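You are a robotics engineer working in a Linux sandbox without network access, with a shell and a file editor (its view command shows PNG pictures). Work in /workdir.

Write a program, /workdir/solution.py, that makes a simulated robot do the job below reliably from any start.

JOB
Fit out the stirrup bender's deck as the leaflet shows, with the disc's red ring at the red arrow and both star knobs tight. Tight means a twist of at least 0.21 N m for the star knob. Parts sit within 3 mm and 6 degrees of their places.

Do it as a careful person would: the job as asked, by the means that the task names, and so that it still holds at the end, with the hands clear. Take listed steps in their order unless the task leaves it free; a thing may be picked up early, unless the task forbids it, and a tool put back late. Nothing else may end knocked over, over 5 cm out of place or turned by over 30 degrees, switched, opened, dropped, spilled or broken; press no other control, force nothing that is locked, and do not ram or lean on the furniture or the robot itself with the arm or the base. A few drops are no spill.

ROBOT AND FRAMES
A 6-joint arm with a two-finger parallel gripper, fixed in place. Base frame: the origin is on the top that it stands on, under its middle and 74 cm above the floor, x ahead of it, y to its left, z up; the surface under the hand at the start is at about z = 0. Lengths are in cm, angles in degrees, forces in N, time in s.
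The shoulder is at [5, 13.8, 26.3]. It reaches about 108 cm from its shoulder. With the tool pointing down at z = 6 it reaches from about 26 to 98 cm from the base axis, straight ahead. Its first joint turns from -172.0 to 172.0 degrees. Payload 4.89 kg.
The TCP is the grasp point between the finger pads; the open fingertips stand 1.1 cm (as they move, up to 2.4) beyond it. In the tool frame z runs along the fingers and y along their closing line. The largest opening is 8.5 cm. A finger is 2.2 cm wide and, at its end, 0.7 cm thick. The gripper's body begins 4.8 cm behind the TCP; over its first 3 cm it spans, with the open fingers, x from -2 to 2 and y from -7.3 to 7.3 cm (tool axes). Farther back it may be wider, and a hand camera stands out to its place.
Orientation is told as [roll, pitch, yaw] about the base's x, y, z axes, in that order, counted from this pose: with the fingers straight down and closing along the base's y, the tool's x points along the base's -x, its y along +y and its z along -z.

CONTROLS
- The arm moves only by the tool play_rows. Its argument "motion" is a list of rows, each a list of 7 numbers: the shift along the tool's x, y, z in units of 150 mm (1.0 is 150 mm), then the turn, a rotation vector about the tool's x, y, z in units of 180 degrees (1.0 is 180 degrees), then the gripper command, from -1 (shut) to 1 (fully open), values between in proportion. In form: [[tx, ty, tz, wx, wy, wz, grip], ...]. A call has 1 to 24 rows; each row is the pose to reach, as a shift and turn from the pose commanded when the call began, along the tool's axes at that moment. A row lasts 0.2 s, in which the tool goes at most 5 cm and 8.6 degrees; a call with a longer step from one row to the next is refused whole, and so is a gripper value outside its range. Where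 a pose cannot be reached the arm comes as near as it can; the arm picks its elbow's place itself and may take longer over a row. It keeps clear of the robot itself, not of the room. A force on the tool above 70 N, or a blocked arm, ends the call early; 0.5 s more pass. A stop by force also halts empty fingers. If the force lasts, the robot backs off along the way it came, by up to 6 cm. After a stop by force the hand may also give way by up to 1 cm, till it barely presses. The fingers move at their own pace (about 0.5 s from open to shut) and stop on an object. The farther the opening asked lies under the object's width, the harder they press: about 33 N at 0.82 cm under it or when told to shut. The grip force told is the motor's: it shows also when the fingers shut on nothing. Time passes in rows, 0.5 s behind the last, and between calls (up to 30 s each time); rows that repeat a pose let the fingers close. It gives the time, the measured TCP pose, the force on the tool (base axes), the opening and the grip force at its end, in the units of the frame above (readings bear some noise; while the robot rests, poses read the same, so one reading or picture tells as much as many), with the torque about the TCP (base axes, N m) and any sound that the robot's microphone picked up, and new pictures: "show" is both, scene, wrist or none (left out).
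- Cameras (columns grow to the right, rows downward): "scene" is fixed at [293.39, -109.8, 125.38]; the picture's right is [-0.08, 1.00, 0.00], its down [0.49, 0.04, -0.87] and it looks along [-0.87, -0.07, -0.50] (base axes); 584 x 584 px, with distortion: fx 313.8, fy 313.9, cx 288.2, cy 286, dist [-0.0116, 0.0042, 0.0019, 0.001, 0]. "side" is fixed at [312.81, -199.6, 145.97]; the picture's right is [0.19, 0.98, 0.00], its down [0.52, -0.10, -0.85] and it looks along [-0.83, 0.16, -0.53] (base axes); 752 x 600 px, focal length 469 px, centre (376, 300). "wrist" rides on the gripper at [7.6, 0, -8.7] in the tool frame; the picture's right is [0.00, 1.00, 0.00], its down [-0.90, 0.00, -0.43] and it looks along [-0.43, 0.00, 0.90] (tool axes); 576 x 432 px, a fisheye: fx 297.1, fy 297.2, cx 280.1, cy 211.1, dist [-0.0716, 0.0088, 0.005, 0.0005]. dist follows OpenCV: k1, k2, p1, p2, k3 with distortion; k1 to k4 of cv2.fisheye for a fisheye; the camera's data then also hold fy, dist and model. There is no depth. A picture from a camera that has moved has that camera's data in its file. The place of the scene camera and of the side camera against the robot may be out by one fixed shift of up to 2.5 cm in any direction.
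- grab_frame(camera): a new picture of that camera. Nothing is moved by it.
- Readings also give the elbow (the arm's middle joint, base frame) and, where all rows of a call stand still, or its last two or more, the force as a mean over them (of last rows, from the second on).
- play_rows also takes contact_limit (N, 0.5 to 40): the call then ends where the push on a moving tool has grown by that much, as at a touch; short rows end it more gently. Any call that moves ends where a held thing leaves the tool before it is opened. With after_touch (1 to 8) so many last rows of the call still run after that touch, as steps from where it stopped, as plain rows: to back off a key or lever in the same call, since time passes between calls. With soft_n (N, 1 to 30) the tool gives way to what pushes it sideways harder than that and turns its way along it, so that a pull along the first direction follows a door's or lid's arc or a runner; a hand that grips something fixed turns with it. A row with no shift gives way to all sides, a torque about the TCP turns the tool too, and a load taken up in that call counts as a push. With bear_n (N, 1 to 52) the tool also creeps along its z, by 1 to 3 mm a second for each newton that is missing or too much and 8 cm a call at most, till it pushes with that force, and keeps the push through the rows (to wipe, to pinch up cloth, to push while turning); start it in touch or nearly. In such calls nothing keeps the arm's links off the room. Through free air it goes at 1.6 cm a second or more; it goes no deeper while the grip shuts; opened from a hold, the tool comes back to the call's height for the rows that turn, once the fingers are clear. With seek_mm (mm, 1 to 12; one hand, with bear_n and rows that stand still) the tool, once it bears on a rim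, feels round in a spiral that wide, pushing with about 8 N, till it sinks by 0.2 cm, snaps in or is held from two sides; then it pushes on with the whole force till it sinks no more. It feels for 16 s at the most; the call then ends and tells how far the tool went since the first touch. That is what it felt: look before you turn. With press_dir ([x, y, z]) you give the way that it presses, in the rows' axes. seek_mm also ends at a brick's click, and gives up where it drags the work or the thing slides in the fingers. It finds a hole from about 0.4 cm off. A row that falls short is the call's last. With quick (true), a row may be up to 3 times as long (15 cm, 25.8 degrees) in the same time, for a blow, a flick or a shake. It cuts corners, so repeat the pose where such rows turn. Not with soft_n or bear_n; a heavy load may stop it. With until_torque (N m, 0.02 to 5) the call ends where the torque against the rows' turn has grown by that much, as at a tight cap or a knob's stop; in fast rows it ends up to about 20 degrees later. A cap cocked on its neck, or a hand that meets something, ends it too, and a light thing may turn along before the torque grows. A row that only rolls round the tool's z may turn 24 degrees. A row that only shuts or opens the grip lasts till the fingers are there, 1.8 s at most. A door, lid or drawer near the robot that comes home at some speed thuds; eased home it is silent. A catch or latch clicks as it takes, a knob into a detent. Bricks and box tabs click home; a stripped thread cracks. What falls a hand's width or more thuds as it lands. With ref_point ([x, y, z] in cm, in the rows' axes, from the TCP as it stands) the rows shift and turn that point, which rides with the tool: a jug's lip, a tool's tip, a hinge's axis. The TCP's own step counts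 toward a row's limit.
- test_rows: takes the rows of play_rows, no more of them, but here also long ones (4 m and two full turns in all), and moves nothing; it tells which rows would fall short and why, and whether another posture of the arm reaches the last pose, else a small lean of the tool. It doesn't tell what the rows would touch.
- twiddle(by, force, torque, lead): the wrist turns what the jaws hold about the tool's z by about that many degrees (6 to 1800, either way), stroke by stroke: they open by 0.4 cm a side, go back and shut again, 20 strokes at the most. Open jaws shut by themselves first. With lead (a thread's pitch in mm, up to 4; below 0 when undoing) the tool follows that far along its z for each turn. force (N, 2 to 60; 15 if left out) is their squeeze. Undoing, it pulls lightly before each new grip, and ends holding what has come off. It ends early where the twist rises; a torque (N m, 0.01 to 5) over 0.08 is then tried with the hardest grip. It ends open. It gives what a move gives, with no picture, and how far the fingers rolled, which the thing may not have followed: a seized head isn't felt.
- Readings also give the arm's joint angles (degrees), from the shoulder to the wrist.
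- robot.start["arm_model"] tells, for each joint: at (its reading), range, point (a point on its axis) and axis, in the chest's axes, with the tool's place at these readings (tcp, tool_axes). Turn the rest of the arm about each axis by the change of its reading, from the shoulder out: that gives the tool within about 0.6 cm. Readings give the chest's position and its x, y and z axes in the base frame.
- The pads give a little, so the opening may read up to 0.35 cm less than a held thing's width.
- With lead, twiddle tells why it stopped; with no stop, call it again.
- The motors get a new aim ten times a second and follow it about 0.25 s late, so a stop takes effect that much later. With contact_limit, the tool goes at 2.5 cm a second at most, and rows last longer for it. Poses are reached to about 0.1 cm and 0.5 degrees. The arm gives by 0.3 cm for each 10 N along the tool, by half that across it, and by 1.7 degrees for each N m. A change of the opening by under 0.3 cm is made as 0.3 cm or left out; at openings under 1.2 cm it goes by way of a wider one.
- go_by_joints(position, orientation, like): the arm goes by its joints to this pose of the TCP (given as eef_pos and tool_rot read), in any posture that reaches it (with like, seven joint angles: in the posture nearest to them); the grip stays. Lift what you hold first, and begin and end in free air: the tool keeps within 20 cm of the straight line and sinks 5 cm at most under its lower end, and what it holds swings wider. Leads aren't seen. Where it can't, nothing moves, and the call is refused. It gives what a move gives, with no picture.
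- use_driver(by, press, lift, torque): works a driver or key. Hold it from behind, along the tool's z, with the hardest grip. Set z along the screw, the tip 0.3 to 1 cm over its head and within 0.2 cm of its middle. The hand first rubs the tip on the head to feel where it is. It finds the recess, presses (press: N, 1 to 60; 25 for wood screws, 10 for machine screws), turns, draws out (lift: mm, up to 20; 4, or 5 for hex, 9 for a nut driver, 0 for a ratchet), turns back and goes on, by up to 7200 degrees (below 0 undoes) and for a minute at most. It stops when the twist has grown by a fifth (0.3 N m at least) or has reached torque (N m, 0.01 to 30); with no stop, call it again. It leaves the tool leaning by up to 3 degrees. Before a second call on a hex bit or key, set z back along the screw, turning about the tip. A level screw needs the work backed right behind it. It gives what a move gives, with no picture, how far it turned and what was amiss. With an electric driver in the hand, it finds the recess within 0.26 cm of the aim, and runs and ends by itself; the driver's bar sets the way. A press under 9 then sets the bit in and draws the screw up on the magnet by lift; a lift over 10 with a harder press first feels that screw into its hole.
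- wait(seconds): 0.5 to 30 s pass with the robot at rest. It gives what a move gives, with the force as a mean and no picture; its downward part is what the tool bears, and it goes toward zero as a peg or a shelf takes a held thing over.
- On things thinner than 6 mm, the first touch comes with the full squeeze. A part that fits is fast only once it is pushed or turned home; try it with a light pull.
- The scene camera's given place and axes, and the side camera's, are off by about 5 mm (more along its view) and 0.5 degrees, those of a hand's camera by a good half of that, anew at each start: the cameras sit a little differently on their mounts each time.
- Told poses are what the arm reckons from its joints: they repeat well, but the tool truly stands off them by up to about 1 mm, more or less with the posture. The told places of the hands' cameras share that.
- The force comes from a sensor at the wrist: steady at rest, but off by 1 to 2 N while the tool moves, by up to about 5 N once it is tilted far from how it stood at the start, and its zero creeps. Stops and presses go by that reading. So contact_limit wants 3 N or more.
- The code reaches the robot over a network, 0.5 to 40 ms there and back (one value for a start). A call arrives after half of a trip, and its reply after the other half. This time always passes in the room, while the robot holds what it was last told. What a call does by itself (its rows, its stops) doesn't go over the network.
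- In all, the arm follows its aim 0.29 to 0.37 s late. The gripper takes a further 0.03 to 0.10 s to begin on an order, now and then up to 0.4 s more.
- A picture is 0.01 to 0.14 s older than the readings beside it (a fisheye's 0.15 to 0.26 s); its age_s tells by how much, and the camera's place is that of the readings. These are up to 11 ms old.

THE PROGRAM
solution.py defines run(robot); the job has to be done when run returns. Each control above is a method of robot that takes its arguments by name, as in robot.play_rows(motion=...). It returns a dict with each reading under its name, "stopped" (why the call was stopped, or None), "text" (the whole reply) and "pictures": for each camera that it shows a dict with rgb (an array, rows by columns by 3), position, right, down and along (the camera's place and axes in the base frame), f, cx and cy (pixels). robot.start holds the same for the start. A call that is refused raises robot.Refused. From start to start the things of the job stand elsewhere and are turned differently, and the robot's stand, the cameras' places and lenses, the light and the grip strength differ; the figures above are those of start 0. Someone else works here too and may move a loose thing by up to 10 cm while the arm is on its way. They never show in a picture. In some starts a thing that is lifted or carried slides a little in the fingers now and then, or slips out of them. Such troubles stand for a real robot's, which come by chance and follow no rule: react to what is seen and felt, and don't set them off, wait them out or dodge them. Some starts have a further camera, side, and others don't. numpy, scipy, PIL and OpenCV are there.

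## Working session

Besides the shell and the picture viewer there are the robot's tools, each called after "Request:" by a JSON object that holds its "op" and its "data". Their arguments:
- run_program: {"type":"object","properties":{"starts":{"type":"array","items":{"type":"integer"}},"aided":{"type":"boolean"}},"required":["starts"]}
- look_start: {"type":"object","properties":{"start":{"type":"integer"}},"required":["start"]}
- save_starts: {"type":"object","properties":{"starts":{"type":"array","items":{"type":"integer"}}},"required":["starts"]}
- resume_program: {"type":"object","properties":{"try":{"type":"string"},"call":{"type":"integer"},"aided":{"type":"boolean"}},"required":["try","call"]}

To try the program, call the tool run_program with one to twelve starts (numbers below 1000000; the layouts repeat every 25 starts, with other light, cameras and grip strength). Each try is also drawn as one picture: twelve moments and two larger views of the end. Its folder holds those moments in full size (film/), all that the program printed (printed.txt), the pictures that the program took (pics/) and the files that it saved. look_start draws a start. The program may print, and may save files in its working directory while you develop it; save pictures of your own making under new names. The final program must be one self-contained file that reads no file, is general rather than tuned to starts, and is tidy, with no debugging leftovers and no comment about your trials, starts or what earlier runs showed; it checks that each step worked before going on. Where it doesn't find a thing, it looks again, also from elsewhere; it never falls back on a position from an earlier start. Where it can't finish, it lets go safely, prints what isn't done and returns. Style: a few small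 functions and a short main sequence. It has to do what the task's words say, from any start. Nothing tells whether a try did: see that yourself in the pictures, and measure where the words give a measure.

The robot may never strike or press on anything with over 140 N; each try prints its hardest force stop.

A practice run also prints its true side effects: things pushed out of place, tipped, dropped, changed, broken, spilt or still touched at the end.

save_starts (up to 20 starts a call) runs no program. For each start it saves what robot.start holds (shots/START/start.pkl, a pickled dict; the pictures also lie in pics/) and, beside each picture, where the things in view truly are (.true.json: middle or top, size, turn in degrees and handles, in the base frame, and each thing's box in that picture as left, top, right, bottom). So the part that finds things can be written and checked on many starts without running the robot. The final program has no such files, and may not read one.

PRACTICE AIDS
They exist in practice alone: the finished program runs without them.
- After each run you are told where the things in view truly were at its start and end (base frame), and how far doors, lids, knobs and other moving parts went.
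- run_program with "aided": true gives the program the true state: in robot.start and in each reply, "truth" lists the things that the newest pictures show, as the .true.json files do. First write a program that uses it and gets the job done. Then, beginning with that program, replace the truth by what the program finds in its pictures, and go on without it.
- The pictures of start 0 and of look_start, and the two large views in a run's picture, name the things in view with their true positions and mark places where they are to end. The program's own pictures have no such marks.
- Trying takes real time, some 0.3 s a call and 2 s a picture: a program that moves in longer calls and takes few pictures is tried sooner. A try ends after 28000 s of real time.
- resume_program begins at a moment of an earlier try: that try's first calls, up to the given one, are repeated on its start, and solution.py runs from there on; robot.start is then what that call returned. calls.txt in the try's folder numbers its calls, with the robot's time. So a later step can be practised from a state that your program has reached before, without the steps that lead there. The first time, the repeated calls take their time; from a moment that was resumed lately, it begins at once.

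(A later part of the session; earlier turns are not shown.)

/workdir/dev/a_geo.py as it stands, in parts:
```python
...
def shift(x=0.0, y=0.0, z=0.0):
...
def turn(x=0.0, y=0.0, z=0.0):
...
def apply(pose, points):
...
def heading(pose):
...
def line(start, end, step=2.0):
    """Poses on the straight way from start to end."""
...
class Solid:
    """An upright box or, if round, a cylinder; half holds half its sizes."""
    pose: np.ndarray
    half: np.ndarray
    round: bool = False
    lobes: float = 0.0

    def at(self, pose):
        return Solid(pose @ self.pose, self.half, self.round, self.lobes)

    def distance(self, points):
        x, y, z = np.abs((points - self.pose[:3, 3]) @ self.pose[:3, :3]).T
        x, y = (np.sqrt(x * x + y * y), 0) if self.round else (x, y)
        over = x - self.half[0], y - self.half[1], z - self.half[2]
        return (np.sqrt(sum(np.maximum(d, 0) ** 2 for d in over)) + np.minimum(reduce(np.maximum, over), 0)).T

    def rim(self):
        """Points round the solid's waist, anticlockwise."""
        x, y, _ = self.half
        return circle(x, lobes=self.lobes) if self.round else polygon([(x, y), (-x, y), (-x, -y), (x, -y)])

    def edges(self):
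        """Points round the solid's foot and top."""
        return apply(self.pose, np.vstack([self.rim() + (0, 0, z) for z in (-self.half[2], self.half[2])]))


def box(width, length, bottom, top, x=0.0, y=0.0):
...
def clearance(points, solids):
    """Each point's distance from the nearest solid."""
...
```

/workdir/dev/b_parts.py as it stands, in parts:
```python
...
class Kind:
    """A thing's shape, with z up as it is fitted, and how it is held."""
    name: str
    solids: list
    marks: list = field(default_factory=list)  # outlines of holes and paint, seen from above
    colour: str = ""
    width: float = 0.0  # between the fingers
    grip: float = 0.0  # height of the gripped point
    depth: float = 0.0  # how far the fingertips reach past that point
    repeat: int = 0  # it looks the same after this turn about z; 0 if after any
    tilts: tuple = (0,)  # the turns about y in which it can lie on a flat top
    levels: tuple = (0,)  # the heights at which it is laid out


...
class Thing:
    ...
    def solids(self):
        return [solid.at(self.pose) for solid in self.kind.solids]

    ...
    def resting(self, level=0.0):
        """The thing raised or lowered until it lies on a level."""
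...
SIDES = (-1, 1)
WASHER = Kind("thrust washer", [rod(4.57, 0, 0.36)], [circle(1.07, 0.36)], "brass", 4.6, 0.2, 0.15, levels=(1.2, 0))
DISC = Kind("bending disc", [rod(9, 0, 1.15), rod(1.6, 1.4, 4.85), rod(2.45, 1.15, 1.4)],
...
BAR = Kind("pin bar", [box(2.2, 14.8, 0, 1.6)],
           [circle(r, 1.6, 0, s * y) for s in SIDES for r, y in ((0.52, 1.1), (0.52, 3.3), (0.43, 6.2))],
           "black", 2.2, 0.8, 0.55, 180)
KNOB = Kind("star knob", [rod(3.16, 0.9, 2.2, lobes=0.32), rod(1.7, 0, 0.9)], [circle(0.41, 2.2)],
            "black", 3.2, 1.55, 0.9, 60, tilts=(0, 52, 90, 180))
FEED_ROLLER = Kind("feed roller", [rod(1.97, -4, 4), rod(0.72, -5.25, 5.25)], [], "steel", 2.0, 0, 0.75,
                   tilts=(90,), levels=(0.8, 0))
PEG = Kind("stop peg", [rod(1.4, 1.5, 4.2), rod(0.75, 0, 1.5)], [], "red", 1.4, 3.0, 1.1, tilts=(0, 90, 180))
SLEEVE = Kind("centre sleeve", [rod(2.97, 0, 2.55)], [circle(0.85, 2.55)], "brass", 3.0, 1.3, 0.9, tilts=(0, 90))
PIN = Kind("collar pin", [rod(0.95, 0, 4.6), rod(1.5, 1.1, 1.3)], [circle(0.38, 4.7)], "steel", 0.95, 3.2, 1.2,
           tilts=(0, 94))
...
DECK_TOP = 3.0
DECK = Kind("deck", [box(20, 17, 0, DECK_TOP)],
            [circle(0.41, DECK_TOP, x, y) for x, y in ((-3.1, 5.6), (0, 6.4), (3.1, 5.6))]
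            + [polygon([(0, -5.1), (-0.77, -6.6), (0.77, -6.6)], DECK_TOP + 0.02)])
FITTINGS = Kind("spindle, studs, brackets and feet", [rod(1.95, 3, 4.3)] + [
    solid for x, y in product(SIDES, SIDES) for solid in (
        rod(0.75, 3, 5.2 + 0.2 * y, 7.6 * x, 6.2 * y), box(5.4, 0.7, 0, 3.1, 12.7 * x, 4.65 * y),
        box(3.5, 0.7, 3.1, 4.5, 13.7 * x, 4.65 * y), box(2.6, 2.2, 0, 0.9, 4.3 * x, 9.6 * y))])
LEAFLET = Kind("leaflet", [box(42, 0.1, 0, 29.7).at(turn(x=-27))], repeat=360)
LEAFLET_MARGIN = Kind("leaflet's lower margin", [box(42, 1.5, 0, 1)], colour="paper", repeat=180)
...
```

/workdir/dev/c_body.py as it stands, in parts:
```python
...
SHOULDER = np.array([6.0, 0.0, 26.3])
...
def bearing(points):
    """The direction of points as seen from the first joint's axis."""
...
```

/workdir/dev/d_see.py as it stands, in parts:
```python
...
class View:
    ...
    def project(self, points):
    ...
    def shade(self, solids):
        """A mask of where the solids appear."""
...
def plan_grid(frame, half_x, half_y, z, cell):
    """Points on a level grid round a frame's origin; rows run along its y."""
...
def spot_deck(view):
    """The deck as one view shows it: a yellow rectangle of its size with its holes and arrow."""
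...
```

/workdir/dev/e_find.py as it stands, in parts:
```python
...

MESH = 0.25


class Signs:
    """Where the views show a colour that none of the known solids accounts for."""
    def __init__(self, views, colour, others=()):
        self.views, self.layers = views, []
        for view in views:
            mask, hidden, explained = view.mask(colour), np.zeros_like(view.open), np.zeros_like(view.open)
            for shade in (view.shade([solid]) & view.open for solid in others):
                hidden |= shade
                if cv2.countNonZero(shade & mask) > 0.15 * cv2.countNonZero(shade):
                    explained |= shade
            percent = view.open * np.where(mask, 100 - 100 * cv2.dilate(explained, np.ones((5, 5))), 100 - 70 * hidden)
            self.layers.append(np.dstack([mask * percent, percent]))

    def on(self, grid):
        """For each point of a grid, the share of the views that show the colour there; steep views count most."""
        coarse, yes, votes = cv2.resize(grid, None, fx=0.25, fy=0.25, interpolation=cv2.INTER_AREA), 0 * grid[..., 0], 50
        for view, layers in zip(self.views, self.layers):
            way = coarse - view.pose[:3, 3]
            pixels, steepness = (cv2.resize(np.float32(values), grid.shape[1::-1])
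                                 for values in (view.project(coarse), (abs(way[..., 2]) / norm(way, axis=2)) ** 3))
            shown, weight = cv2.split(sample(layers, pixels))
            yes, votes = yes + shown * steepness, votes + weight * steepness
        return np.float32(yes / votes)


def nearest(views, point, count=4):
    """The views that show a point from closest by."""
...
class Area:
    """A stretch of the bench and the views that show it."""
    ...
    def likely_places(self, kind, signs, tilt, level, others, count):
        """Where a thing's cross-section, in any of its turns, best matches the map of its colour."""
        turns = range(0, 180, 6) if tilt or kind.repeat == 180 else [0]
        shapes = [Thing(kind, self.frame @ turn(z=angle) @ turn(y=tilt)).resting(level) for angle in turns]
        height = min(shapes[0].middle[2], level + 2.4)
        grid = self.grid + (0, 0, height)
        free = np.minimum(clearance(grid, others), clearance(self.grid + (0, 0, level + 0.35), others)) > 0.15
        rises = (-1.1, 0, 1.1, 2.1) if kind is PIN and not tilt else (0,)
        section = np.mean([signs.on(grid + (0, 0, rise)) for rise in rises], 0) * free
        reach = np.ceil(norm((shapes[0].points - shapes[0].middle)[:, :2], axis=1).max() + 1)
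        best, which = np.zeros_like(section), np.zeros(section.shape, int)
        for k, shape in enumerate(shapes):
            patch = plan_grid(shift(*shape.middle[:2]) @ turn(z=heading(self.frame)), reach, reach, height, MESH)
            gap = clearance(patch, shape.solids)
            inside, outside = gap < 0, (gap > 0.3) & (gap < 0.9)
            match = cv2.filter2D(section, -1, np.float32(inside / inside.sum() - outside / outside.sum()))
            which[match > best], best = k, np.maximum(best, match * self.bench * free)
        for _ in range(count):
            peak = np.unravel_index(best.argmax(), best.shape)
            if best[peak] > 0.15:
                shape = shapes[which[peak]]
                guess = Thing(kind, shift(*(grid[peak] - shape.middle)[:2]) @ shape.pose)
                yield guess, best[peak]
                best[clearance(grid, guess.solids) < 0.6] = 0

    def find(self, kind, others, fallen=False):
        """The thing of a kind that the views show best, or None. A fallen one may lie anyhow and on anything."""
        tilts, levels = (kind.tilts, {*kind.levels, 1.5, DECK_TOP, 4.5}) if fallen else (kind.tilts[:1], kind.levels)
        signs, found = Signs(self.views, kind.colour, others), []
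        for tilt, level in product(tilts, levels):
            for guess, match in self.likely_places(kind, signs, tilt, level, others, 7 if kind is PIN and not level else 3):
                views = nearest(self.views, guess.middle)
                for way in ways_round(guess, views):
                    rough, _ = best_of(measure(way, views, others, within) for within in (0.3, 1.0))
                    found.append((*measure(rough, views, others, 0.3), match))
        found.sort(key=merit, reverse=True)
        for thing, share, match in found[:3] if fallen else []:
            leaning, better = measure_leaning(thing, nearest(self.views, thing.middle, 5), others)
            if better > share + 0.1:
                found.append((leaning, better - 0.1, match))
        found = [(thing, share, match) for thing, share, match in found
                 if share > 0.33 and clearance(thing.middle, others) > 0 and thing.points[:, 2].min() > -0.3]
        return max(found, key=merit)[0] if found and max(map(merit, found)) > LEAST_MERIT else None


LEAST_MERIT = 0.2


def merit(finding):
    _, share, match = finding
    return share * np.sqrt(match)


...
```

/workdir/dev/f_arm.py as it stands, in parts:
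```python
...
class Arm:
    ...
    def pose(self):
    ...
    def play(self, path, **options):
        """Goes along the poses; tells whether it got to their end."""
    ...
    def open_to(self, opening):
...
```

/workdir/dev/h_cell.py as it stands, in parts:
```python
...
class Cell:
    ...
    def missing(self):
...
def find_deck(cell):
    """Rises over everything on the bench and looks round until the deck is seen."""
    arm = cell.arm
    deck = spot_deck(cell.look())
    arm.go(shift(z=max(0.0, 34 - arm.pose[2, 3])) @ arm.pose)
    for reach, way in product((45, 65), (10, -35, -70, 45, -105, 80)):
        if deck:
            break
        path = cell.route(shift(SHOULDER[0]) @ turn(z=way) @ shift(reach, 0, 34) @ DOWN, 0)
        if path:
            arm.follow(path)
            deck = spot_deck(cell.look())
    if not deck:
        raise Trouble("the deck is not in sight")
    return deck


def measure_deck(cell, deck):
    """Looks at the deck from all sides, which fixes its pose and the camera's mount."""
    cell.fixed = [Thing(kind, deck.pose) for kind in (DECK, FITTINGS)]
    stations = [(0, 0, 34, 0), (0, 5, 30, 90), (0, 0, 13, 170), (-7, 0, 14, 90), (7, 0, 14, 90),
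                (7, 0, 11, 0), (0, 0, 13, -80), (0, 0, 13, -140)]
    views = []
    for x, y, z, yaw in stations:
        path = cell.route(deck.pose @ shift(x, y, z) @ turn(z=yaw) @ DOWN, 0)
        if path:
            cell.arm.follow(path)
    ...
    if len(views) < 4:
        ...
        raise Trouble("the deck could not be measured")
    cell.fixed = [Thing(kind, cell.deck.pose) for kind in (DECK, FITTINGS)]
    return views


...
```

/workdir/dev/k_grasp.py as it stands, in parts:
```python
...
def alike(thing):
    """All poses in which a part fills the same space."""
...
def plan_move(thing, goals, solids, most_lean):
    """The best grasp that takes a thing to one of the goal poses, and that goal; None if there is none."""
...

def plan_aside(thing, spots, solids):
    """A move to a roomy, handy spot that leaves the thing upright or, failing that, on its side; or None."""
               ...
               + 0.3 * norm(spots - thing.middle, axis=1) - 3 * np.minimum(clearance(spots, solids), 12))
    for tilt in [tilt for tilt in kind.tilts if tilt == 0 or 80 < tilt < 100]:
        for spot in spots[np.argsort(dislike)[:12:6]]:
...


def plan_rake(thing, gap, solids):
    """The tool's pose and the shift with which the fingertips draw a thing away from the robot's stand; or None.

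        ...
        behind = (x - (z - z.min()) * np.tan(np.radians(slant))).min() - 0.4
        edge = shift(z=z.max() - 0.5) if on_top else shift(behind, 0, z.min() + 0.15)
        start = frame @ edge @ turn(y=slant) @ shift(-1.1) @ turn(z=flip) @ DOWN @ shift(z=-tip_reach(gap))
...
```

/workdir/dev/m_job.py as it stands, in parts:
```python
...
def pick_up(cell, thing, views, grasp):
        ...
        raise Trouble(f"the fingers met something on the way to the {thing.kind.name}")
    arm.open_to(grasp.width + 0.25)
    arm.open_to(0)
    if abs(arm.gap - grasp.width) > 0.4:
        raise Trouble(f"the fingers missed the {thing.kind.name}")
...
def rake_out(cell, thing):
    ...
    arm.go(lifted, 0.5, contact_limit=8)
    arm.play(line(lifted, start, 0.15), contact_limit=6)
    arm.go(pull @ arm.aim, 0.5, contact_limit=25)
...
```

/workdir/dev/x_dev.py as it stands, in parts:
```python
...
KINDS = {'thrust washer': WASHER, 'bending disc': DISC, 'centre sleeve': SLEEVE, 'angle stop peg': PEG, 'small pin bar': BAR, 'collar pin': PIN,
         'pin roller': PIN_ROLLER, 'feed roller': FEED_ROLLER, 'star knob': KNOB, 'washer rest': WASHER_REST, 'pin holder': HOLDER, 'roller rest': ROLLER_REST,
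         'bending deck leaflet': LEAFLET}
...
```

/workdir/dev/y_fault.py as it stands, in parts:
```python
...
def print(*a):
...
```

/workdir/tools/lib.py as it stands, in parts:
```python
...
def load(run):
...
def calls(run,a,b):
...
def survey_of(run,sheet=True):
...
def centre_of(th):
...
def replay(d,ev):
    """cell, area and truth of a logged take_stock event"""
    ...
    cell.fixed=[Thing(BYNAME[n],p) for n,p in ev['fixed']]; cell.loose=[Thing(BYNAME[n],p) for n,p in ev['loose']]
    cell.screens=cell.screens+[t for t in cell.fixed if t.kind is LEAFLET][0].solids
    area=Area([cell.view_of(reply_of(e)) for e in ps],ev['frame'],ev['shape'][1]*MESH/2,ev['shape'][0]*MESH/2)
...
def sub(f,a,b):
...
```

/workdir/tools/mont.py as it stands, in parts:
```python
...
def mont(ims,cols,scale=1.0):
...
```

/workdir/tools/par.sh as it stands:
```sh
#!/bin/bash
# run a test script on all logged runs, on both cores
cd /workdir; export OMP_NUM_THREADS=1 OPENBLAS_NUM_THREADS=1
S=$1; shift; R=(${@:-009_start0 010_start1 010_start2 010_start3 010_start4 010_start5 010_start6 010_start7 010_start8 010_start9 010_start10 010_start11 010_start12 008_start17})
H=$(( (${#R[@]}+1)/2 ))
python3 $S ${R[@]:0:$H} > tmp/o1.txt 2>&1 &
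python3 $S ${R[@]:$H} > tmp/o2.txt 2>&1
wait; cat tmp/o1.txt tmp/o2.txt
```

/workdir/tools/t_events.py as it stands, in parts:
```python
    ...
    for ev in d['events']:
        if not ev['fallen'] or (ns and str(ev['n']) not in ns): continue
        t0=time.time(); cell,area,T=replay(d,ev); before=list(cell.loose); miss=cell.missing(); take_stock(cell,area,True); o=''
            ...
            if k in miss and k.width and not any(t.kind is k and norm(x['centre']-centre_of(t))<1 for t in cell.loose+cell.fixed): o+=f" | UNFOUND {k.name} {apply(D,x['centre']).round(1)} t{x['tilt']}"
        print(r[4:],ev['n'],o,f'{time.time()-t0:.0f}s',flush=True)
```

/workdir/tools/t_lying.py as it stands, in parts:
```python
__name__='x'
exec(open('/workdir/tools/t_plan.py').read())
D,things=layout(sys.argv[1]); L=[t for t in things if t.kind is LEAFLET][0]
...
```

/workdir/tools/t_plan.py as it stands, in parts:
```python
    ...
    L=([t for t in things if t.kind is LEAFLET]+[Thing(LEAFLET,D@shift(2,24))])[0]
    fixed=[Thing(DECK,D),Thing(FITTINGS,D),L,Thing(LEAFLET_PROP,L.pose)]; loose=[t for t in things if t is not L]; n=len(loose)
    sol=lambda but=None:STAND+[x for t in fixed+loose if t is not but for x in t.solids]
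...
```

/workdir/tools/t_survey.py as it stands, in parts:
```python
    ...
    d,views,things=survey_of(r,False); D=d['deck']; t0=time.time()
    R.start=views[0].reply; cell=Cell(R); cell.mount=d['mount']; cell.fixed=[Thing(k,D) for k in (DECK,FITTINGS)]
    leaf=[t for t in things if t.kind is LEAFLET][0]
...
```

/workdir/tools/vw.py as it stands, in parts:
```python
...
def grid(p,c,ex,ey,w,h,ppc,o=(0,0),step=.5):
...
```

```bash
cd /workdir
cat > tools/trace.py <<'E'
import sys,re,glob
run,a,b=sys.argv[1],int(sys.argv[2]),int(sys.argv[3]); skip=sys.argv[4].split(',') if len(sys.argv)>4 else []
for l in open(glob.glob(f'/workdir/runs/{run}')[0]+'/dev.txt'):
    m=re.match(r'\[(\d+)\] (\S+)',l)
    if not m or not a<=int(m.group(1))<=b: continue
    w=m.group(2)
    if w in skip or 'looking again' in l or (w in('free_hand','search_near','fit_part','insert','plan_aside') and 'RAISED' not in l) or (w=='plan_move') or (w=='is_seated' and 'True' in l): continue
    print(re.sub(r' \d+s$','',l.strip()).replace('true-est','e').replace('; the commanded pose is now the measured one','').replace('the force on the tool ','')[:150])
E
python3 tools/trace.py 013_start22 150 210; python3 - <<'E'
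exec(open('/workdir/tools/lib.py').read())
for r in ('013_start22','013_start18','013_start5','013_start16'):
    for e in load(r)['log']:
        if 'passed its limit' in e['text']: print(r); calls(r,e['n']-3,e['n'])
E
```

```text
[157] locate bending disc -> bending disc@[-24.14 -4.24 0.58]t0 e [-0.05 0.04 0.08] tilt 0
[168] check_hold -> bending disc@[-23.37 -3.43 8.6 ]t0 e [-0.06 0.11 0.05] tilt 0
[168] pick_up bending disc@[-24.14 -4.24 0.58]t0 grasp(l10 w1.6 c0) ->
[171] check_hold -> bending disc@[-0. 0.08 7.82]t0 e [-0.02 0.08 0.13] tilt 0
[174] lower 0.90 -> bending disc@[-0.05 0.02 3.96]t0
[182] locate pin bar -> pin bar@[-35.1 -8.11 0.79]t0 e [-0.1 0.07 0.02] tilt 0
[193] check_hold -> pin bar@[-32.59 -3.24 8.81]t0 e [-0.06 0.08 -0.01] tilt 0
[193] pick_up pin bar@[-35.1 -8.11 0.79]t0 grasp(l40 w2.2 c4) ->
[195] lower RAISED stopped in row 12: the arm was blocked (hand on something outside)
[209] search_near RAISED stopped in row 3: passed its limit at 93 N (the readings are from after the stop)
[209] fit_part pin bar RAISED stopped in row 3: passed its limit at 93 N (the readings are from after the stop)
013_start22
206 331.7 play 10 [62.5, -11.36, 17.26] [-0.1, 0.0, -11.4] F [-0.6, 0.3, 0.5] M [-0.06, -0.07, -0.02] 8.52 0.1  ['hardest press of base, trunk or arm so far: 61 N', 'stops so far: 2']
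207 332.7 play 1 [62.49, -11.37, 17.25] [-0.1, 0.1, -11.3] F [-0.6, 0.1, 0.4] M [-0.03, -0.07, -0.02] 8.52 0.1 PIC ['hardest press of base, trunk or arm so far: 61 N', 'stops so far: 2']
209 334.7 play 3 [69.52, -11.26, 17.22] [-0.2, 0.1, -10.0] F [-3.1, -0.1, 1.2] M [0.02, -0.39, 0.02] 8.52 0.0  ['hardest press of base, trunk or arm so far: 61 N', 'stops so far: 3, the hardest at 93 N', 'stopped in row 3: the force on the tool passed its limit at 93 N (the readings are from af']
013_start18
757 1829.0 play 4 [95.74, -4.92, 17.32] [0.2, -0.1, -161.5] F [0.0, -0.1, 0.6] M [0.02, 0.03, 0.01] 8.52 0.0  
758 1830.2 play 1 [95.73, -4.92, 17.32] [0.1, -0.1, -161.4] F [0.1, 0.0, 0.1] M [0.02, 0.03, 0.02] 8.52 0.0 PIC 
760 1831.9 play 2 [97.19, -3.98, 17.47] [3.5, 2.0, -162.4] F [-5.1, -2.1, 1.4] M [0.31, -0.6, 0.1] 8.52 0.0  ['stops so far: 1, the hardest at 105 N', 'stopped in row 2: the force on the tool passed its limit at 105 N (the readings are from a']
013_start5
745 1733.7 play 4 [-16.79, 31.54, 17.31] [0.0, 0.0, 109.8] F [0.4, 0.9, 0.6] M [-0.15, 0.11, 0.04] 8.51 0.0  
746 1734.8 play 1 [-16.8, 31.54, 17.32] [0.0, 0.0, 109.6] F [0.1, 1.1, 0.0] M [-0.18, 0.05, 0.03] 8.51 0.1 PIC 
748 1748.2 play 20 [23.0, 59.27, 32.32] [-0.4, 2.2, 51.1] F [1.0, 1.0, 0.1] M [-0.15, 0.17, 0.05] 8.51 0.1  ['stops so far: 1, the hardest at 70 N', 'stopped in row 19: the force on the tool passed its limit at 70 N (the readings are from a']
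013_start16
231 394.6 play 1 [13.37, 30.47, 6.61] [0.0, -0.1, 73.3] F [0.6, -0.4, 0.3] M [0.07, 0.08, 0.02] 3.28 0.1 PIC 
232 397.8 play 10 [13.38, 30.46, 2.62] [0.0, -0.1, 73.3] F [0.0, -0.2, 0.4] M [0.02, 0.0, 0.02] 3.28 0.0  
233 399.4 play 2 [13.38, 30.46, 2.61] [0.0, -0.1, 73.3] F [0.0, -0.2, 0.4] M [0.03, -0.01, 0.02] 2.48 0.0  
234 400.8 play 2 [13.4, 30.5, 2.65] [0.0, -0.2, 73.3] F [1.2, 1.5, -0.2] M [-0.08, 0.08, 0.0] 2.19 27.9  ['stops so far: 1, the hardest at 70 N', 'stopped in row 2: the force on the tool passed its limit at 70 N (the readings are from af']
```

```bash
cd /workdir && python3 - <<'E'
exec(open('/workdir/tools/lib.py').read())
calls('013_start22',193,198)
ims=[]
for r,n in (('013_start22',207),('013_start18',758),('013_start5',746)):
    d=load(r); ims.append(cv2.imread([e for e in d['pics'] if e['n']==n][0]['file']))
for s in (22,18,5):
    st=pickle.load(open(f'shots/{s}/start.pkl','rb')); p=st['pictures'].get('side') or st['pictures']['scene']
    q=(np.array([30,0,10])-p['position'])@np.transpose([p['right'],p['down'],p['along']]); c=q[:2]/q[2]*p['f']+(p['cx'],p['cy']); sc=576/(300*p['f']/q[2])
    ims.append(cv2.warpAffine(np.asarray(p['rgb'])[...,::-1],np.array([[sc,0,288-sc*c[0]],[0,sc,216-sc*c[1]]]),(576,432),flags=cv2.INTER_CUBIC))
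cv2.imwrite('tmp/a.png',mont(ims,3,.9))
E
```

```text
193 304.4 play 1 [25.42, -12.02, 10.59] [0.1, 40.3, -26.8] F [-0.9, 1.9, -2.2] M [-0.3, -0.28, 0.09] 2.21 26.2 PIC 
195 308.2 play 12 [56.04, -10.48, 9.57] [0.4, 40.3, 31.1] F [-1.2, 1.7, -3.1] M [-0.14, -0.26, 0.22] 2.21 26.0  ['the wrist leant on something, up to 39 N', 'stops so far: 1', 'stopped in row 12: the arm was blocked (hand on something outside); the commanded pose is ']
196 310.9 play 9 [56.01, -10.56, 14.02] [0.4, 40.3, 31.0] F [-1.2, 1.8, -3.5] M [-0.18, -0.23, 0.23] 2.21 25.6  ['the wrist leant on something, up to 4 N', 'stops so far: 1']
198 312.8 play 2 [55.6, -9.59, 14.05] [0.4, 40.3, 31.0] F [-0.4, 1.6, -3.0] M [-0.14, -0.2, 0.18] 2.21 25.9  ['the wrist leant on something, up to 8 N', 'stops so far: 1']
```

View /workdir/tmp/a.png

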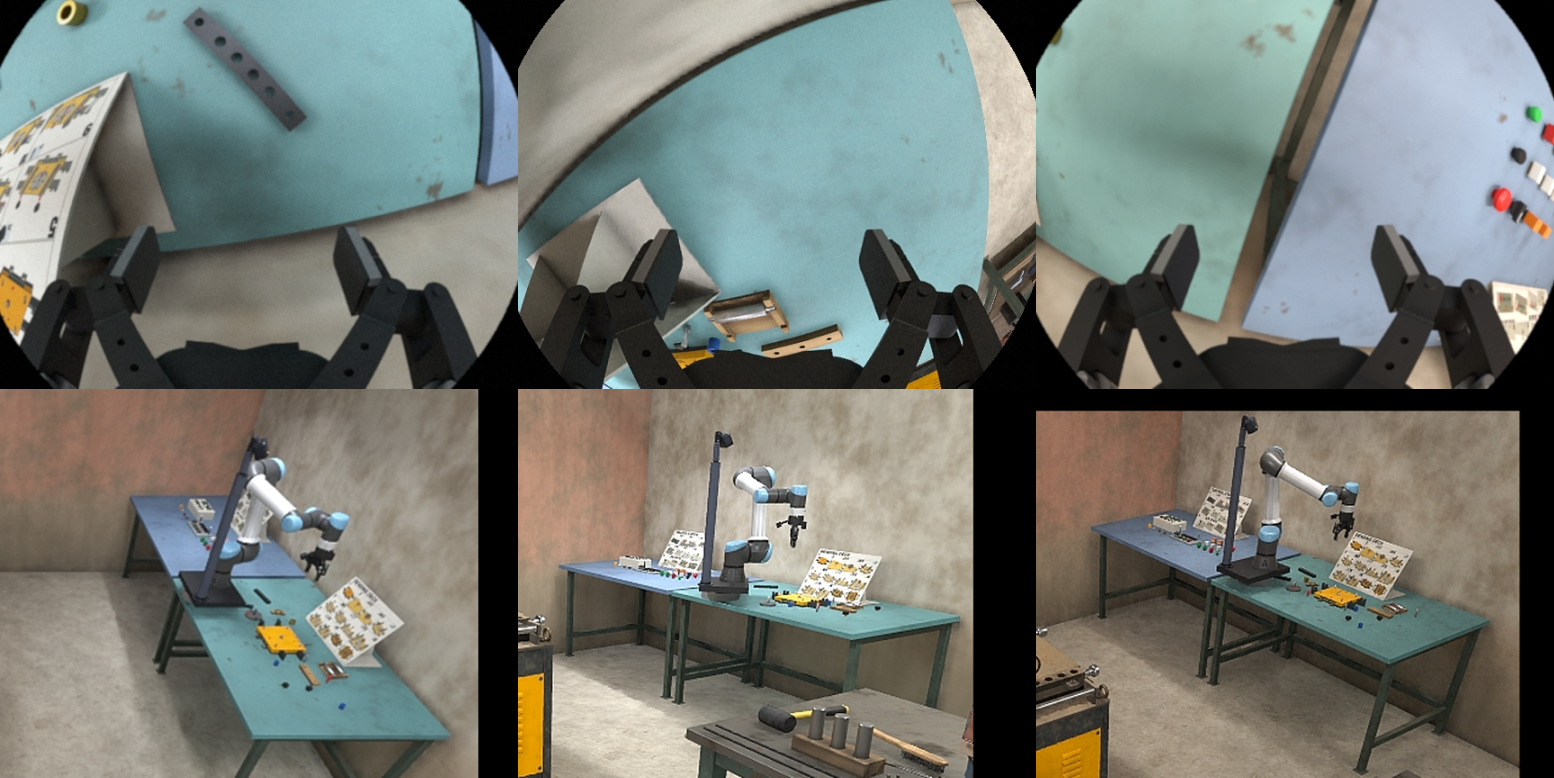

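```bash
cd /workdir && cat > tmp/s.py <<'E'
exec(open('/workdir/tools/lib.py').read())
for r in sys.argv[1:]:
    d,views,things=survey_of(r); D=d['deck']; L=[t for t in things if t.kind is LEAFLET][0]
    A=Area(views,D@shift(y=5),100,60); P=apply(inv(D),A.grid[cv2.erode(A.bare,np.ones((9,9)))>0])
    first=[e for e in d['pics']][:12]; far=max(apply(inv(D),e['eef_pos'])[1] for e in d['log'] if 'eef_pos' in e)
    print(r,'x',np.percentile(P[:,0],[.1,99.9]).round(),'y',np.percentile(P[:,1],[.1,99.9]).round(1)+(-1,1),'leaflet',apply(inv(D)@L.pose,(0,9.65,0))[:2].round(1),round(heading(inv(D)@L.pose)),'base',apply(inv(D),(0,0,0))[:2].round(1),round(heading(D)),'tcp max y',round(far), 'first look finds',spot_deck(views[0]) is not None)
E
tools/par.sh tmp/s.py 013_start{5,13,14,15,16,18,19,21,22,24} 011_start{2,8,20,17}
```

```text
013_start5 x [-64.  63.] y [-38.  46.] leaflet [-4.5 31.4] -4 base [-49.  -17.5] 0 tcp max y 42 first look finds False
013_start13 x [-64.  63.] y [-38.  46.] leaflet [-1.7 33.9] 1 base [-43.9 -27.5] -45 tcp max y 36 first look finds False
013_start14 x [-63.  63.] y [-38.  46.] leaflet [-6.7 34.2] 2 base [-54.  -17.5] -45 tcp max y 24 first look finds False
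013_start15 x [-64.  63.] y [-38.  46.] leaflet [-1.8 33.4] 2 base [-43.9 -27.5] 0 tcp max y 37 first look finds False
013_start16 x [-61.  64.] y [-38.  46.] leaflet [ 3.5 35.1] 0 base [-54.  -27.4] 0 tcp max y 32 first look finds True
013_start18 x [-63.  63.] y [-38.  46.] leaflet [ 1.3 31.1] -1 base [-34.  -27.4] -45 tcp max y 38 first look finds True
013_start19 x [-64.  63.] y [-38.  46.] leaflet [ 3.  33.6] 0 base [-44.  -27.5] 0 tcp max y 33 first look finds True
013_start21 x [-64.  63.] y [-38.  46.] leaflet [ 1.5 33.3] 3 base [-43.9 -27.6] 0 tcp max y 33 first look finds True
013_start22 x [-64.  63.] y [-37.8  46.2] leaflet [-1.2 33.3] -1 base [-44.  -27.6] -90 tcp max y 42 first look finds True
013_start24 x [-63.  63.] y [-38.  46.] leaflet [-3.4 30.2] 8 base [-49.  -17.5] 0 tcp max y 45 first look finds False
011_start2 x [-59.  63.] y [-38.  46.] leaflet [ 1.7 34.6] 0 base [-53.9 -27.7] 0 tcp max y 25 first look finds True
011_start8 x [-64.  63.] y [-38.  46.] leaflet [-11.1  33.9] -2 base [-34.  -27.5] 0 tcp max y 30 first look finds False
011_start20 x [-63.  63.] y [-38.  46.] leaflet [ 2.8 33.4] 0 base [-33.9 -27.5] 0 tcp max y 25 first look finds False
011_start17 x [-64.  63.] y [-37.8  46. ] leaflet [ 0.3 31.5] 1 base [-38.9 -22.6] 0 tcp max y 28 first look finds True
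```

```bash
cd /workdir && python3 - <<'E'
exec(open('/workdir/tools/lib.py').read())
sub('dev/b_parts.py','''LEAFLET = Kind("leaflet"''','''BOUNDS = Kind("wall behind the bench, and the next bench", [box(400, 40, 0, 200, 0, 66), box(40, 400, 0, 40, -100)])
LEAFLET = Kind("leaflet"''')
f='dev/h_cell.py'
sub(f,'[Thing(kind, deck.pose) for kind in (DECK, FITTINGS)]','[Thing(kind, deck.pose) for kind in (DECK, FITTINGS, BOUNDS)]')
sub(f,'[Thing(kind, cell.deck.pose) for kind in (DECK, FITTINGS)]','[Thing(thing.kind, cell.deck.pose) for thing in cell.fixed]')
sub(f,'for reach, way in product((45, 65), (10, -35, -70, 45, -105, 80)):','for height, way in product((34, 50), (10, -35, -70, 45, -105, 80)):')
sub(f,'shift(reach, 0, 34)','shift(43, 0, height)')
sub('dev/m_job.py','''    arm.open_to(grasp.width + 0.25)
    arm.open_to(0)
''','''    for opening in (grasp.width + 0.25, grasp.width - 0.1, 0):
        arm.open_to(opening)
''')
E
for s in 5 15 16 18 19; do echo == $s; grep "feed roller" runs/013_start$s/dev.txt | grep -v -E "False ->|looking|plan_|fit_part|insert|lower|check_hold|is_seated" | sed -n '/INJECT/,$p' | head -9 | sed 's/feed roller//g; s/true-est/e/' | cut -c1-120; done
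```

```text
== 5
[456] INJECT  15
[478] find  True -> None 7s
[508] find  True -> None 16s
[538] find  True -> @[-62.16 16.42 5.49]t90 e [89.6 -4.46 -3.69] tilt 11 16s
[557] find  True -> None 8s
[588] find  True -> None 23s
[618] find  True -> None 27s
[621] locate  -> @[27.42 12.05 1.78]t90 e [ 0.02 -0.04 0.02] tilt 11 180s
[632] pick_up @[27.42 12.05 1.78]t90 grasp(l0 w2.0 c0) -> 12s
== 15
[408] INJECT  10
[430] find  True -> None 12s
[460] find  True -> None 19s
[490] find  True -> None 18s
[493] locate  -> @[26.01 13.52 1.79]t90 e [ 0.07 -0.06 0.02] tilt 11 8s
[504] pick_up @[26.01 13.52 1.79]t90 grasp(l0 w2.0 c0) -> 12s
[545] find  True -> None 20s
[575] find  True -> None 25s
[605] find  True -> None 23s
== 16
[405] INJECT  13
[427] find  True -> None 4s
[458] find  True -> None 15s
[488] find  True -> None 16s
[491] locate  -> @[25.14 11.06 0.99]t90 e [-0.12 1.06 0.81] tilt 11 8s
[497] pick_up @[25.14 11.06 0.99]t90 grasp(l15 w2.0 c4) RAISED the fingers met something on the way to the 
[515] find  True -> @[25.17 11.09 1.79]t90 e [-0.16 1.02 0.01] tilt 11 14s
[515] find  True -> None 14s
[546] find  True -> None 21s
== 18
[505] INJECT  11
[527] find  True -> None 13s
[557] find  True -> None 16s
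[587] find  True -> None 16s
[590] locate  -> @[22.64 12.05 1.79]t90 e [ 0. -0.02 0.02] tilt 11 9s
[601] pick_up @[22.64 12.05 1.79]t90 grasp(l0 w2.0 c0) -> 14s
[642] find  True -> None 24s
[672] find  True -> None 37s
[702] find  True -> @[62.68 6.91 4. ]t90 e [-20.99 35.24 -2.19] tilt 34 30s
== 19
[384] INJECT  10
[406] find  True -> None 4s
[436] find  True -> None 19s
[466] find  True -> None 18s
[496] find  True -> None 12s
[526] find  True -> None 20s
[556] find  True -> None 13s
[586] find  True -> @[-63.48 -7.41 4.97]t97 e [49.83 7.45 -1.39] tilt 11 16s
[590] locate  -> @[-63.66 -7.24 4.97]t97 e [50. 7.28 -1.39] tilt 11 219s
```

```bash
cd /workdir && cat > tools/v_event.py <<'E'
exec(open('/workdir/tools/lib.py').read())
ims=[]
for a in sys.argv[1:]:
    r,n=a.split(':'); d=load(r); ev=[e for e in d['events'] if e['n']==int(n)][0]; cell,area,T=replay(d,ev); miss=cell.missing()
    X=[x for x in T if KINDS[x['name']] in miss and KINDS[x['name']].width and not any(t.kind is KINDS[x['name']] and norm(x['centre']-centre_of(t))<1.5 for t in cell.loose+cell.fixed)]
    for x in X[:1]:
        k=KINDS[x['name']]; c=np.array(x['centre'],float); print(a,[m.name for m in miss],x['name'],x['centre'],x['tilt'],x['yaw'])
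        for v in nearest(area.views,c,3):
            p=v.project(c[None])[0]; h=v.lens['f']*max(max(x['size'])*.8,4)/norm(v.pose[:3,3]-c); s=125/h
            ims.append(cv2.warpAffine(v.lens['rgb'][...,::-1],np.array([[s,0,125-s*p[0]],[0,s,125-s*p[1]]]),(250,250),flags=cv2.INTER_CUBIC))
        m=Signs(area.views,k.colour,cell.solids()).on(plan_grid(shift(*c[:2]),9,9,c[2],.25))
        ims.append(cv2.cvtColor(cv2.resize(np.uint8(m*255),(250,250)),cv2.COLOR_GRAY2BGR)); cv2.putText(ims[-1],a[9:],(2,14),0,.5,(0,255,255),1)
cv2.imwrite('tmp/a.png',mont(ims,8 if len(ims)>12 else 4,.8 if len(ims)>12 else 1))
E
python3 tools/v_event.py 013_start5:478 013_start15:430 013_start16:427 013_start18:527 013_start19:406; python3 tools/trace.py 013_start21 230 330 check_hold,lower | head -12
```

```text
013_start5:478 ['feed roller'] feed roller [76.9, 34.4, 2.4] 25 77.0
013_start15:430 ['feed roller'] feed roller [71.1, 46.0, 1.8] 11 82.0
013_start16:427 ['feed roller'] feed roller [78.4, 44.9, 2.1] 12 103.0
013_start18:527 ['feed roller'] feed roller [71.8, -8.6, 1.8] 34 39.0
013_start19:406 ['feed roller'] feed roller [58.5, 40.7, 1.5] 101 -18.0
[245] find pin bar True -> None
[275] find pin bar True -> pin bar@[-62.6 -4.65 5.29]t0 e [45.07 11.26 -4.2 ] tilt 90
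[275] survey ->
[294] find pin bar True -> None
[325] find pin bar True -> None
```

View /workdir/tmp/a.png

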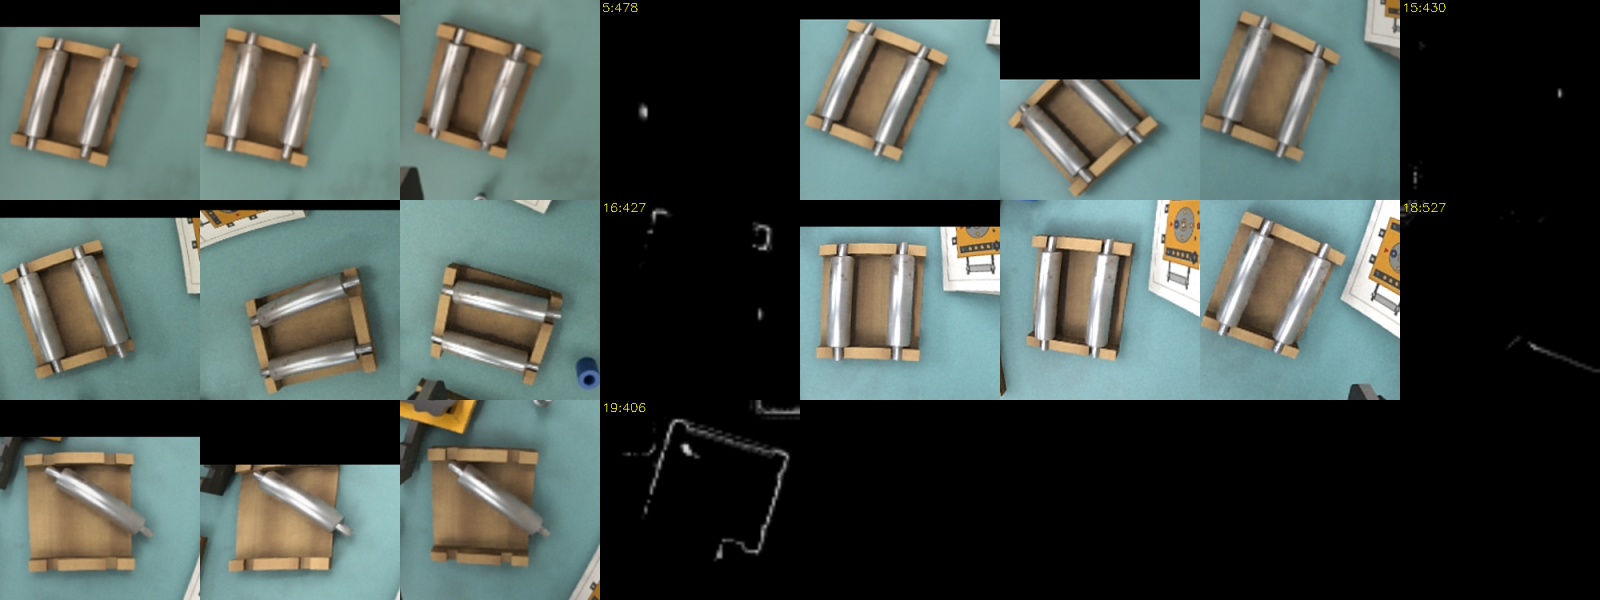

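```bash
cd /workdir && python3 - <<'E'
exec(open('/workdir/tools/lib.py').read())
f='dev/a_geo.py'
sub(f,'''    lobes: float = 0.0

    def at(self, pose):
        return Solid(pose @ self.pose, self.half, self.round, self.lobes)
''','''    lobes: float = 0.0
    colour: str = "black"

    def at(self, pose, colour="black"):
        return Solid(pose @ self.pose, self.half, self.round, self.lobes, colour)
''')
f='dev/b_parts.py'
sub(f,'    colour: str = ""\n','    colour: str = "black"\n')
sub(f,'solid.at(self.pose) for','solid.at(self.pose, self.kind.colour) for')
sub(f,'    levels: tuple = (0,)  # the heights at which it is laid out','    level: float = 0.0  # the height at which it is laid out')
sub(f,'levels=(1.2, 0)','level=1.2'); sub(f,'levels=(0.8, 0)','level=0.8')
sub(f,'"black", 2.2, 0.8, 0.55, 180)','"black", 2.2, 0.8, 0.55, 180, tilts=(0, 90))')
sub(f,'(0.77, -6.6)], DECK_TOP + 0.02)])','(0.77, -6.6)], DECK_TOP + 0.02)], "brass")')
f='dev/e_find.py'
s=open(f).read(); a=s.index('        self.views, self.layers = views, []'); b=s.index('    def on(self')
open(f,'w').write(s[:a]+'''        self.views, self.layers = views, []
        similar = [solid for solid in others if solid.colour == colour or {solid.colour, colour} == {"steel", "black"}]
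        for view in views:
            mask, explained = view.mask(colour), cv2.dilate(view.shade(similar), np.ones((5, 5)))
            percent = view.open * np.where(mask, 100 - 100 * explained, 100 - 70 * view.shade(others))
            self.layers.append(np.dstack([mask * percent, percent]))

'''+s[b:])
sub(f,'''(kind.tilts, {*kind.levels, 1.5, DECK_TOP, 4.5}) if fallen else (kind.tilts[:1], kind.levels)''','''(kind.tilts, {kind.level, *LEVELS}) if fallen else (kind.tilts[:1], [kind.level])''')
sub(f,'MESH = 0.25\n','MESH = 0.25\nLEVELS = (0, 0.5, 1.5, DECK_TOP, 4.5)  # of the bench and of the tops of the things on it\nLEAST_MERIT = 0.2\n')
sub(f,'''LEAST_MERIT = 0.2


def merit''','def merit')
sub(f,'''        free = np.minimum(clearance(grid, others), clearance(self.grid + (0, 0, level + 0.35), others)) > 0.15
''','''        room = clearance(self.grid + (0, 0, level + 0.35), others)
        free, borne = np.minimum(clearance(grid, others), room) > 0.15, (level == 0) | (room < 1.5)
''')
sub(f,'match * self.bench * free)','match * self.bench * free * borne)')
sub('dev/k_grasp.py','if tilt == 0 or 80 < tilt < 100]','if tilt == 0 or 80 < tilt < 100 and kind is not BAR]')
E
python3 tools/trace.py 013_start13 560 950 check_hold,lower | sed 's/collar pin//g' | cut -c1-125 | head -50
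```

```text
[561] locate feed roller -> feed roller@[24.77 10.57 1.79]t90 e [-0.19 -0.27 0.02] tilt 11
[572] pick_up feed roller@[24.77 10.57 1.79]t90 grasp(l0 w2.0 c0) ->
[586] locate stop peg -> stop peg@[14.05 18.98 2.85]t0 e [ 0.06 -0.09 0.1 ] tilt 0
[597] pick_up stop peg@[14.05 18.98 2.85]t0 grasp(l0 w1.4 c0) ->
[611] locate centre sleeve -> centre sleeve@[-2.64 18.38 1.27]t0 e [ 0.09 -0.07 0.02] tilt 0
[622] pick_up centre sleeve@[-2.64 18.38 1.27]t0 grasp(l0 w3.0 c0) ->
[623] INJECT centre sleeve 19
[645] find centre sleeve True -> centre sleeve@[-10.45 13.73 1.27]t0 e [0.1 0.01 0.03] tilt 180
[648] locate centre sleeve -> centre sleeve@[-10.46 13.75 1.27]t0 e [ 0.09 -0.01 0.03] tilt 180
[659] pick_up centre sleeve@[-10.46 13.75 1.27]t0 grasp(l0 w3.0 c0) ->
[674] locate  -> @[ 2.53 18.04 2.3 ]t0 e [ 0.08 -0.07 0.1 ] tilt 0
[685] pick_up @[ 2.53 18.04 2.3 ]t0 grasp(l0 w0.9 c0) ->
[686] INJECT  28
[706] find  True -> @[-4.34 19.87 0.68]t94 e [ 0.04 -0.22 0.02] tilt 94
[709] locate  -> @[-4.46 20.01 0.68]t94 e [ 0.03 -0.4 0.02] tilt 94
[720] pick_up @[-4.46 20.01 0.68]t94 grasp(l4 w0.9 c7) ->
[733] locate  -> @[-33.59 29.2 0.66]t94 e [-0.15 -0.19 0.02] tilt 94
[744] pick_up @[-33.59 29.2 0.66]t94 grasp(l4 w0.9 c7) ->
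[757] locate  -> @[-33.57 29.16 0.66]t94 e [-0.15 -0.15 0.02] tilt 94
[768] pick_up @[-33.57 29.16 0.66]t94 grasp(l4 w0.9 c7) ->
[781] locate  -> @[-33.68 29.18 0.66]t94 e [-0.08 -0.14 0.02] tilt 94
[792] pick_up @[-33.68 29.18 0.66]t94 grasp(l4 w0.9 c7) ->
[805] locate  -> @[-33.26 28.64 0.66]t94 e [0.41 0.34 0.02] tilt 94
[816] pick_up @[-33.26 28.64 0.66]t94 grasp(l4 w0.9 c7) ->
[829] locate  -> @[-33.72 29.36 0.66]t94 e [-0.08 -0.2 0.02] tilt 94
[840] pick_up @[-33.72 29.36 0.66]t94 grasp(l4 w0.9 c7) ->
[853] locate  -> @[-33.57 29.19 0.66]t94 e [-0.17 -0.17 0.02] tilt 94
[864] pick_up @[-33.57 29.19 0.66]t94 grasp(l4 w0.9 c7) ->
[877] locate  -> @[-33.64 29.16 0.66]t94 e [-0.09 -0.19 0.02] tilt 94
[888] pick_up @[-33.64 29.16 0.66]t94 grasp(l4 w0.9 c7) ->
[901] locate  -> @[-33.67 29.14 0.66]t94 e [-0.06 -0.2 0.02] tilt 94
[912] pick_up @[-33.67 29.14 0.66]t94 grasp(l4 w0.9 c7) ->
[921] fit_part  RAISED the  could not be fitted
[925] locate  -> @[-33.62 29.17 0.66]t94 e [-0.11 -0.19 0.02] tilt 94
[936] pick_up @[-33.62 29.17 0.66]t94 grasp(l4 w0.9 c7) ->
[937] INJECT  19
[949] search_near RAISED stopped in row 16: the arm was blocked (hand on something outside)
[949] fit_part  RAISED stopped in row 16: the arm was blocked (hand on something outside)
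[949] locate pin roller -> pin roller@[ 35.62 -23.87 1.29]t0
```

```bash
cd /workdir && python3 - <<'E'
exec(open('/workdir/tools/lib.py').read())
f='dev/k_grasp.py'
s=open(f).read(); a=s.index('def plan_aside'); b=s.index('def plan_rake')
open(f,'w').write(s[:a]+'''def handy_spots(spots, near, solids, count=3):
    """A few bare spots, well apart, that are roomy and easy to reach."""
    spots = np.reshape(spots, (-1, 3))
    dislike = (abs(norm((spots - SHOULDER)[:, :2], axis=1) - 52) + np.maximum(abs(bearing(spots)), 60)
               + 0.3 * norm(spots - near, axis=1) - 3 * np.minimum(clearance(spots, solids), 12)
               - 3 * np.minimum(clearance(spots + (0, 0, 25), solids), 22))
    for _ in range(count):
        if np.isfinite(dislike).any():
            spot = spots[dislike.argmin()]
            dislike[norm(spots - spot, axis=1) < 10] = np.inf
            yield spot


def laid_out(kind, spot, tilt):
    """A part on a spot in various turns."""
    ways = range(0, 360, 45 if tilt or kind.repeat > 90 else 360)
    return [Thing(kind, shift(*spot) @ turn(z=bearing(spot) + way) @ turn(y=tilt)).resting() for way in ways]


def plan_aside(thing, spots, solids):
    """A move to a handy spot that leaves a part the right way up or, failing that, one move from it; or None."""
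    def move_to(start, ends):
        return plan_move(start, [pose for end in ends for pose in alike(end)], solids, 52) if ends else None

    kind, spots = thing.kind, list(handy_spots(spots, thing.middle, solids))
    sideways = [tilt for tilt in kind.tilts[1:] if 80 < tilt < 100]
    for tilt, spot in product([kind.tilts[0], *sideways], spots):
        upright = laid_out(kind, spot, kind.tilts[0])
        ends = [end for end in laid_out(kind, spot, tilt)[2::4] if move_to(end, upright)] if tilt in sideways else upright
        move = move_to(thing, ends)
        if move:
            return move
    return None


'''+s[b:])
sub(f,'''        edge = shift(z=z.max() - 0.5) if on_top else''','''        top = thing.solids[0].edges()[:, 2].max()
        edge = shift(max(0.0, x.max() - 1.15), 0, top - 0.5) if on_top else''')
sub('dev/m_job.py','arm.play(line(lifted, start, 0.15), contact_limit=6)','arm.play(line(lifted, start, 0.15), contact_limit=10)')
sub('tools/t_events.py',"if not ev['fallen'] or (ns and str(ev['n']) not in ns): continue","if not ev['fallen'] or (ns and str(ev['n']) not in ns) or (not ns and (ev['shape'][1]>200 or abs(apply(D,ev['frame'][:3,3])[0])>55)): continue")
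sub('tools/t_events.py',"        print(r[4:],ev['n'],o,f'{time.time()-t0:.0f}s',flush=True)","        print(r[9:],ev['n'],o,flush=True) if 'BAD' in o or 'UNF' in o else print('.',end='',flush=True)")
sub('tools/lib.py',"    cell.screens=cell.screens+","    if not any(t.kind is BOUNDS for t in cell.fixed): cell.fixed.append(Thing(BOUNDS,d['deck']))\n    cell.screens=cell.screens+")
sub('tools/t_plan.py','fixed=[Thing(DECK,D),','fixed=[Thing(DECK,D),Thing(BOUNDS,D),')
sub('tools/t_survey.py','(DECK,FITTINGS)','(DECK,FITTINGS,BOUNDS)')
E
time tools/par.sh tools/t_events.py 013_start{5,13,14,15,21,16,18,19,22,24}
```

```text
.....5 784  | stop peg ok 0.08 t90/90 | UNFOUND feed roller [27.8 16.9  2.4] t25
5 969  | pin roller ok 0.06 t0/0 | UNFOUND feed roller [27.8 16.9  2.4] t25
5 1006  | pin roller ok 0.05 t90/90 | UNFOUND feed roller [27.8 16.9  2.4] t25
...........15 224  | pin bar BAD 99.00 t0/None at [-37.5  22.1   0.8]
..15 810  | UNFOUND stop peg [ -0.7 -16.2   0.7] t90 | UNFOUND feed roller [27.2 18.5  1.8] t11
15 916  | centre sleeve ok 0.12 t0/0 | UNFOUND feed roller [27.2 18.5  1.8] t11
15 1025  | pin roller ok 0.08 t90/90 | UNFOUND feed roller [27.2 18.5  1.8] t11
......16 286  | star knob BAD 99.00 t180/None at [ 23.7 -32.8   0.6]
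16 427  | feed roller BAD 0.47 t90/12 at [24.3 17.7  2.5] | UNFOUND feed roller [25.  12.1  1.8] t11
.16 881  | stop peg ok 0.13 t90/90 | UNFOUND feed roller [24.6 16.5  2.1] t12
16 993  | centre sleeve ok 0.06 t90/90 | UNFOUND feed roller [24.6 16.5  2.1] t12
16 1131  | pin roller ok 0.08 t90/90 | UNFOUND feed roller [24.6 16.5  2.1] t12
16 1219  | feed roller BAD 0.47 t90/12 at [24.5 16.8  2.5] | pin roller ok 0.08 t90/90
...18 298  | star knob BAD 99.00 t180/None at [35.4 -9.8  0.6]
..18 794  | feed roller ok 0.17 t90/34 | stop peg BAD 1.49 t90/90 at [11.8  1.8  0.7] | UNFOUND stop peg [12.4  1.4  0.7] t90
.18 934  | centre sleeve ok 0.11 t90/90 | UNFOUND feed roller [23.  17.1  1.8] t34
......19 969  | stop peg ok 0.09 t90/90 | UNFOUND feed roller [14.5 13.2  1.5] t101
19 1080  | centre sleeve ok 0.07 t90/90 | UNFOUND feed roller [14.5 13.2  1.5] t101
19 1111  | centre sleeve ok 0.16 t90/90 | UNFOUND feed roller [14.5 13.2  1.5] t101
19 1139  | centre sleeve ok 0.07 t90/90 | UNFOUND feed roller [14.5 13.2  1.5] t101
19 1169  | centre sleeve ok 0.10 t90/90 | UNFOUND feed roller [14.5 13.2  1.5] t101
19 1211  | centre sleeve ok 0.06 t0/0 | UNFOUND feed roller [14.5 13.2  1.5] t101
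.19 1409  | pin roller ok 0.09 t90/90 | UNFOUND feed roller [14.5 13.2  1.5] t101
..........24 507  | star knob BAD 99.00 t180/None at [36.9 10.3  0.6]
...24 980  | pin roller BAD 99.00 t0/None at [  7.4 -22.7   1.3]
real	3m34.453s
user	5m29.404s
sys	0m0.950s
```

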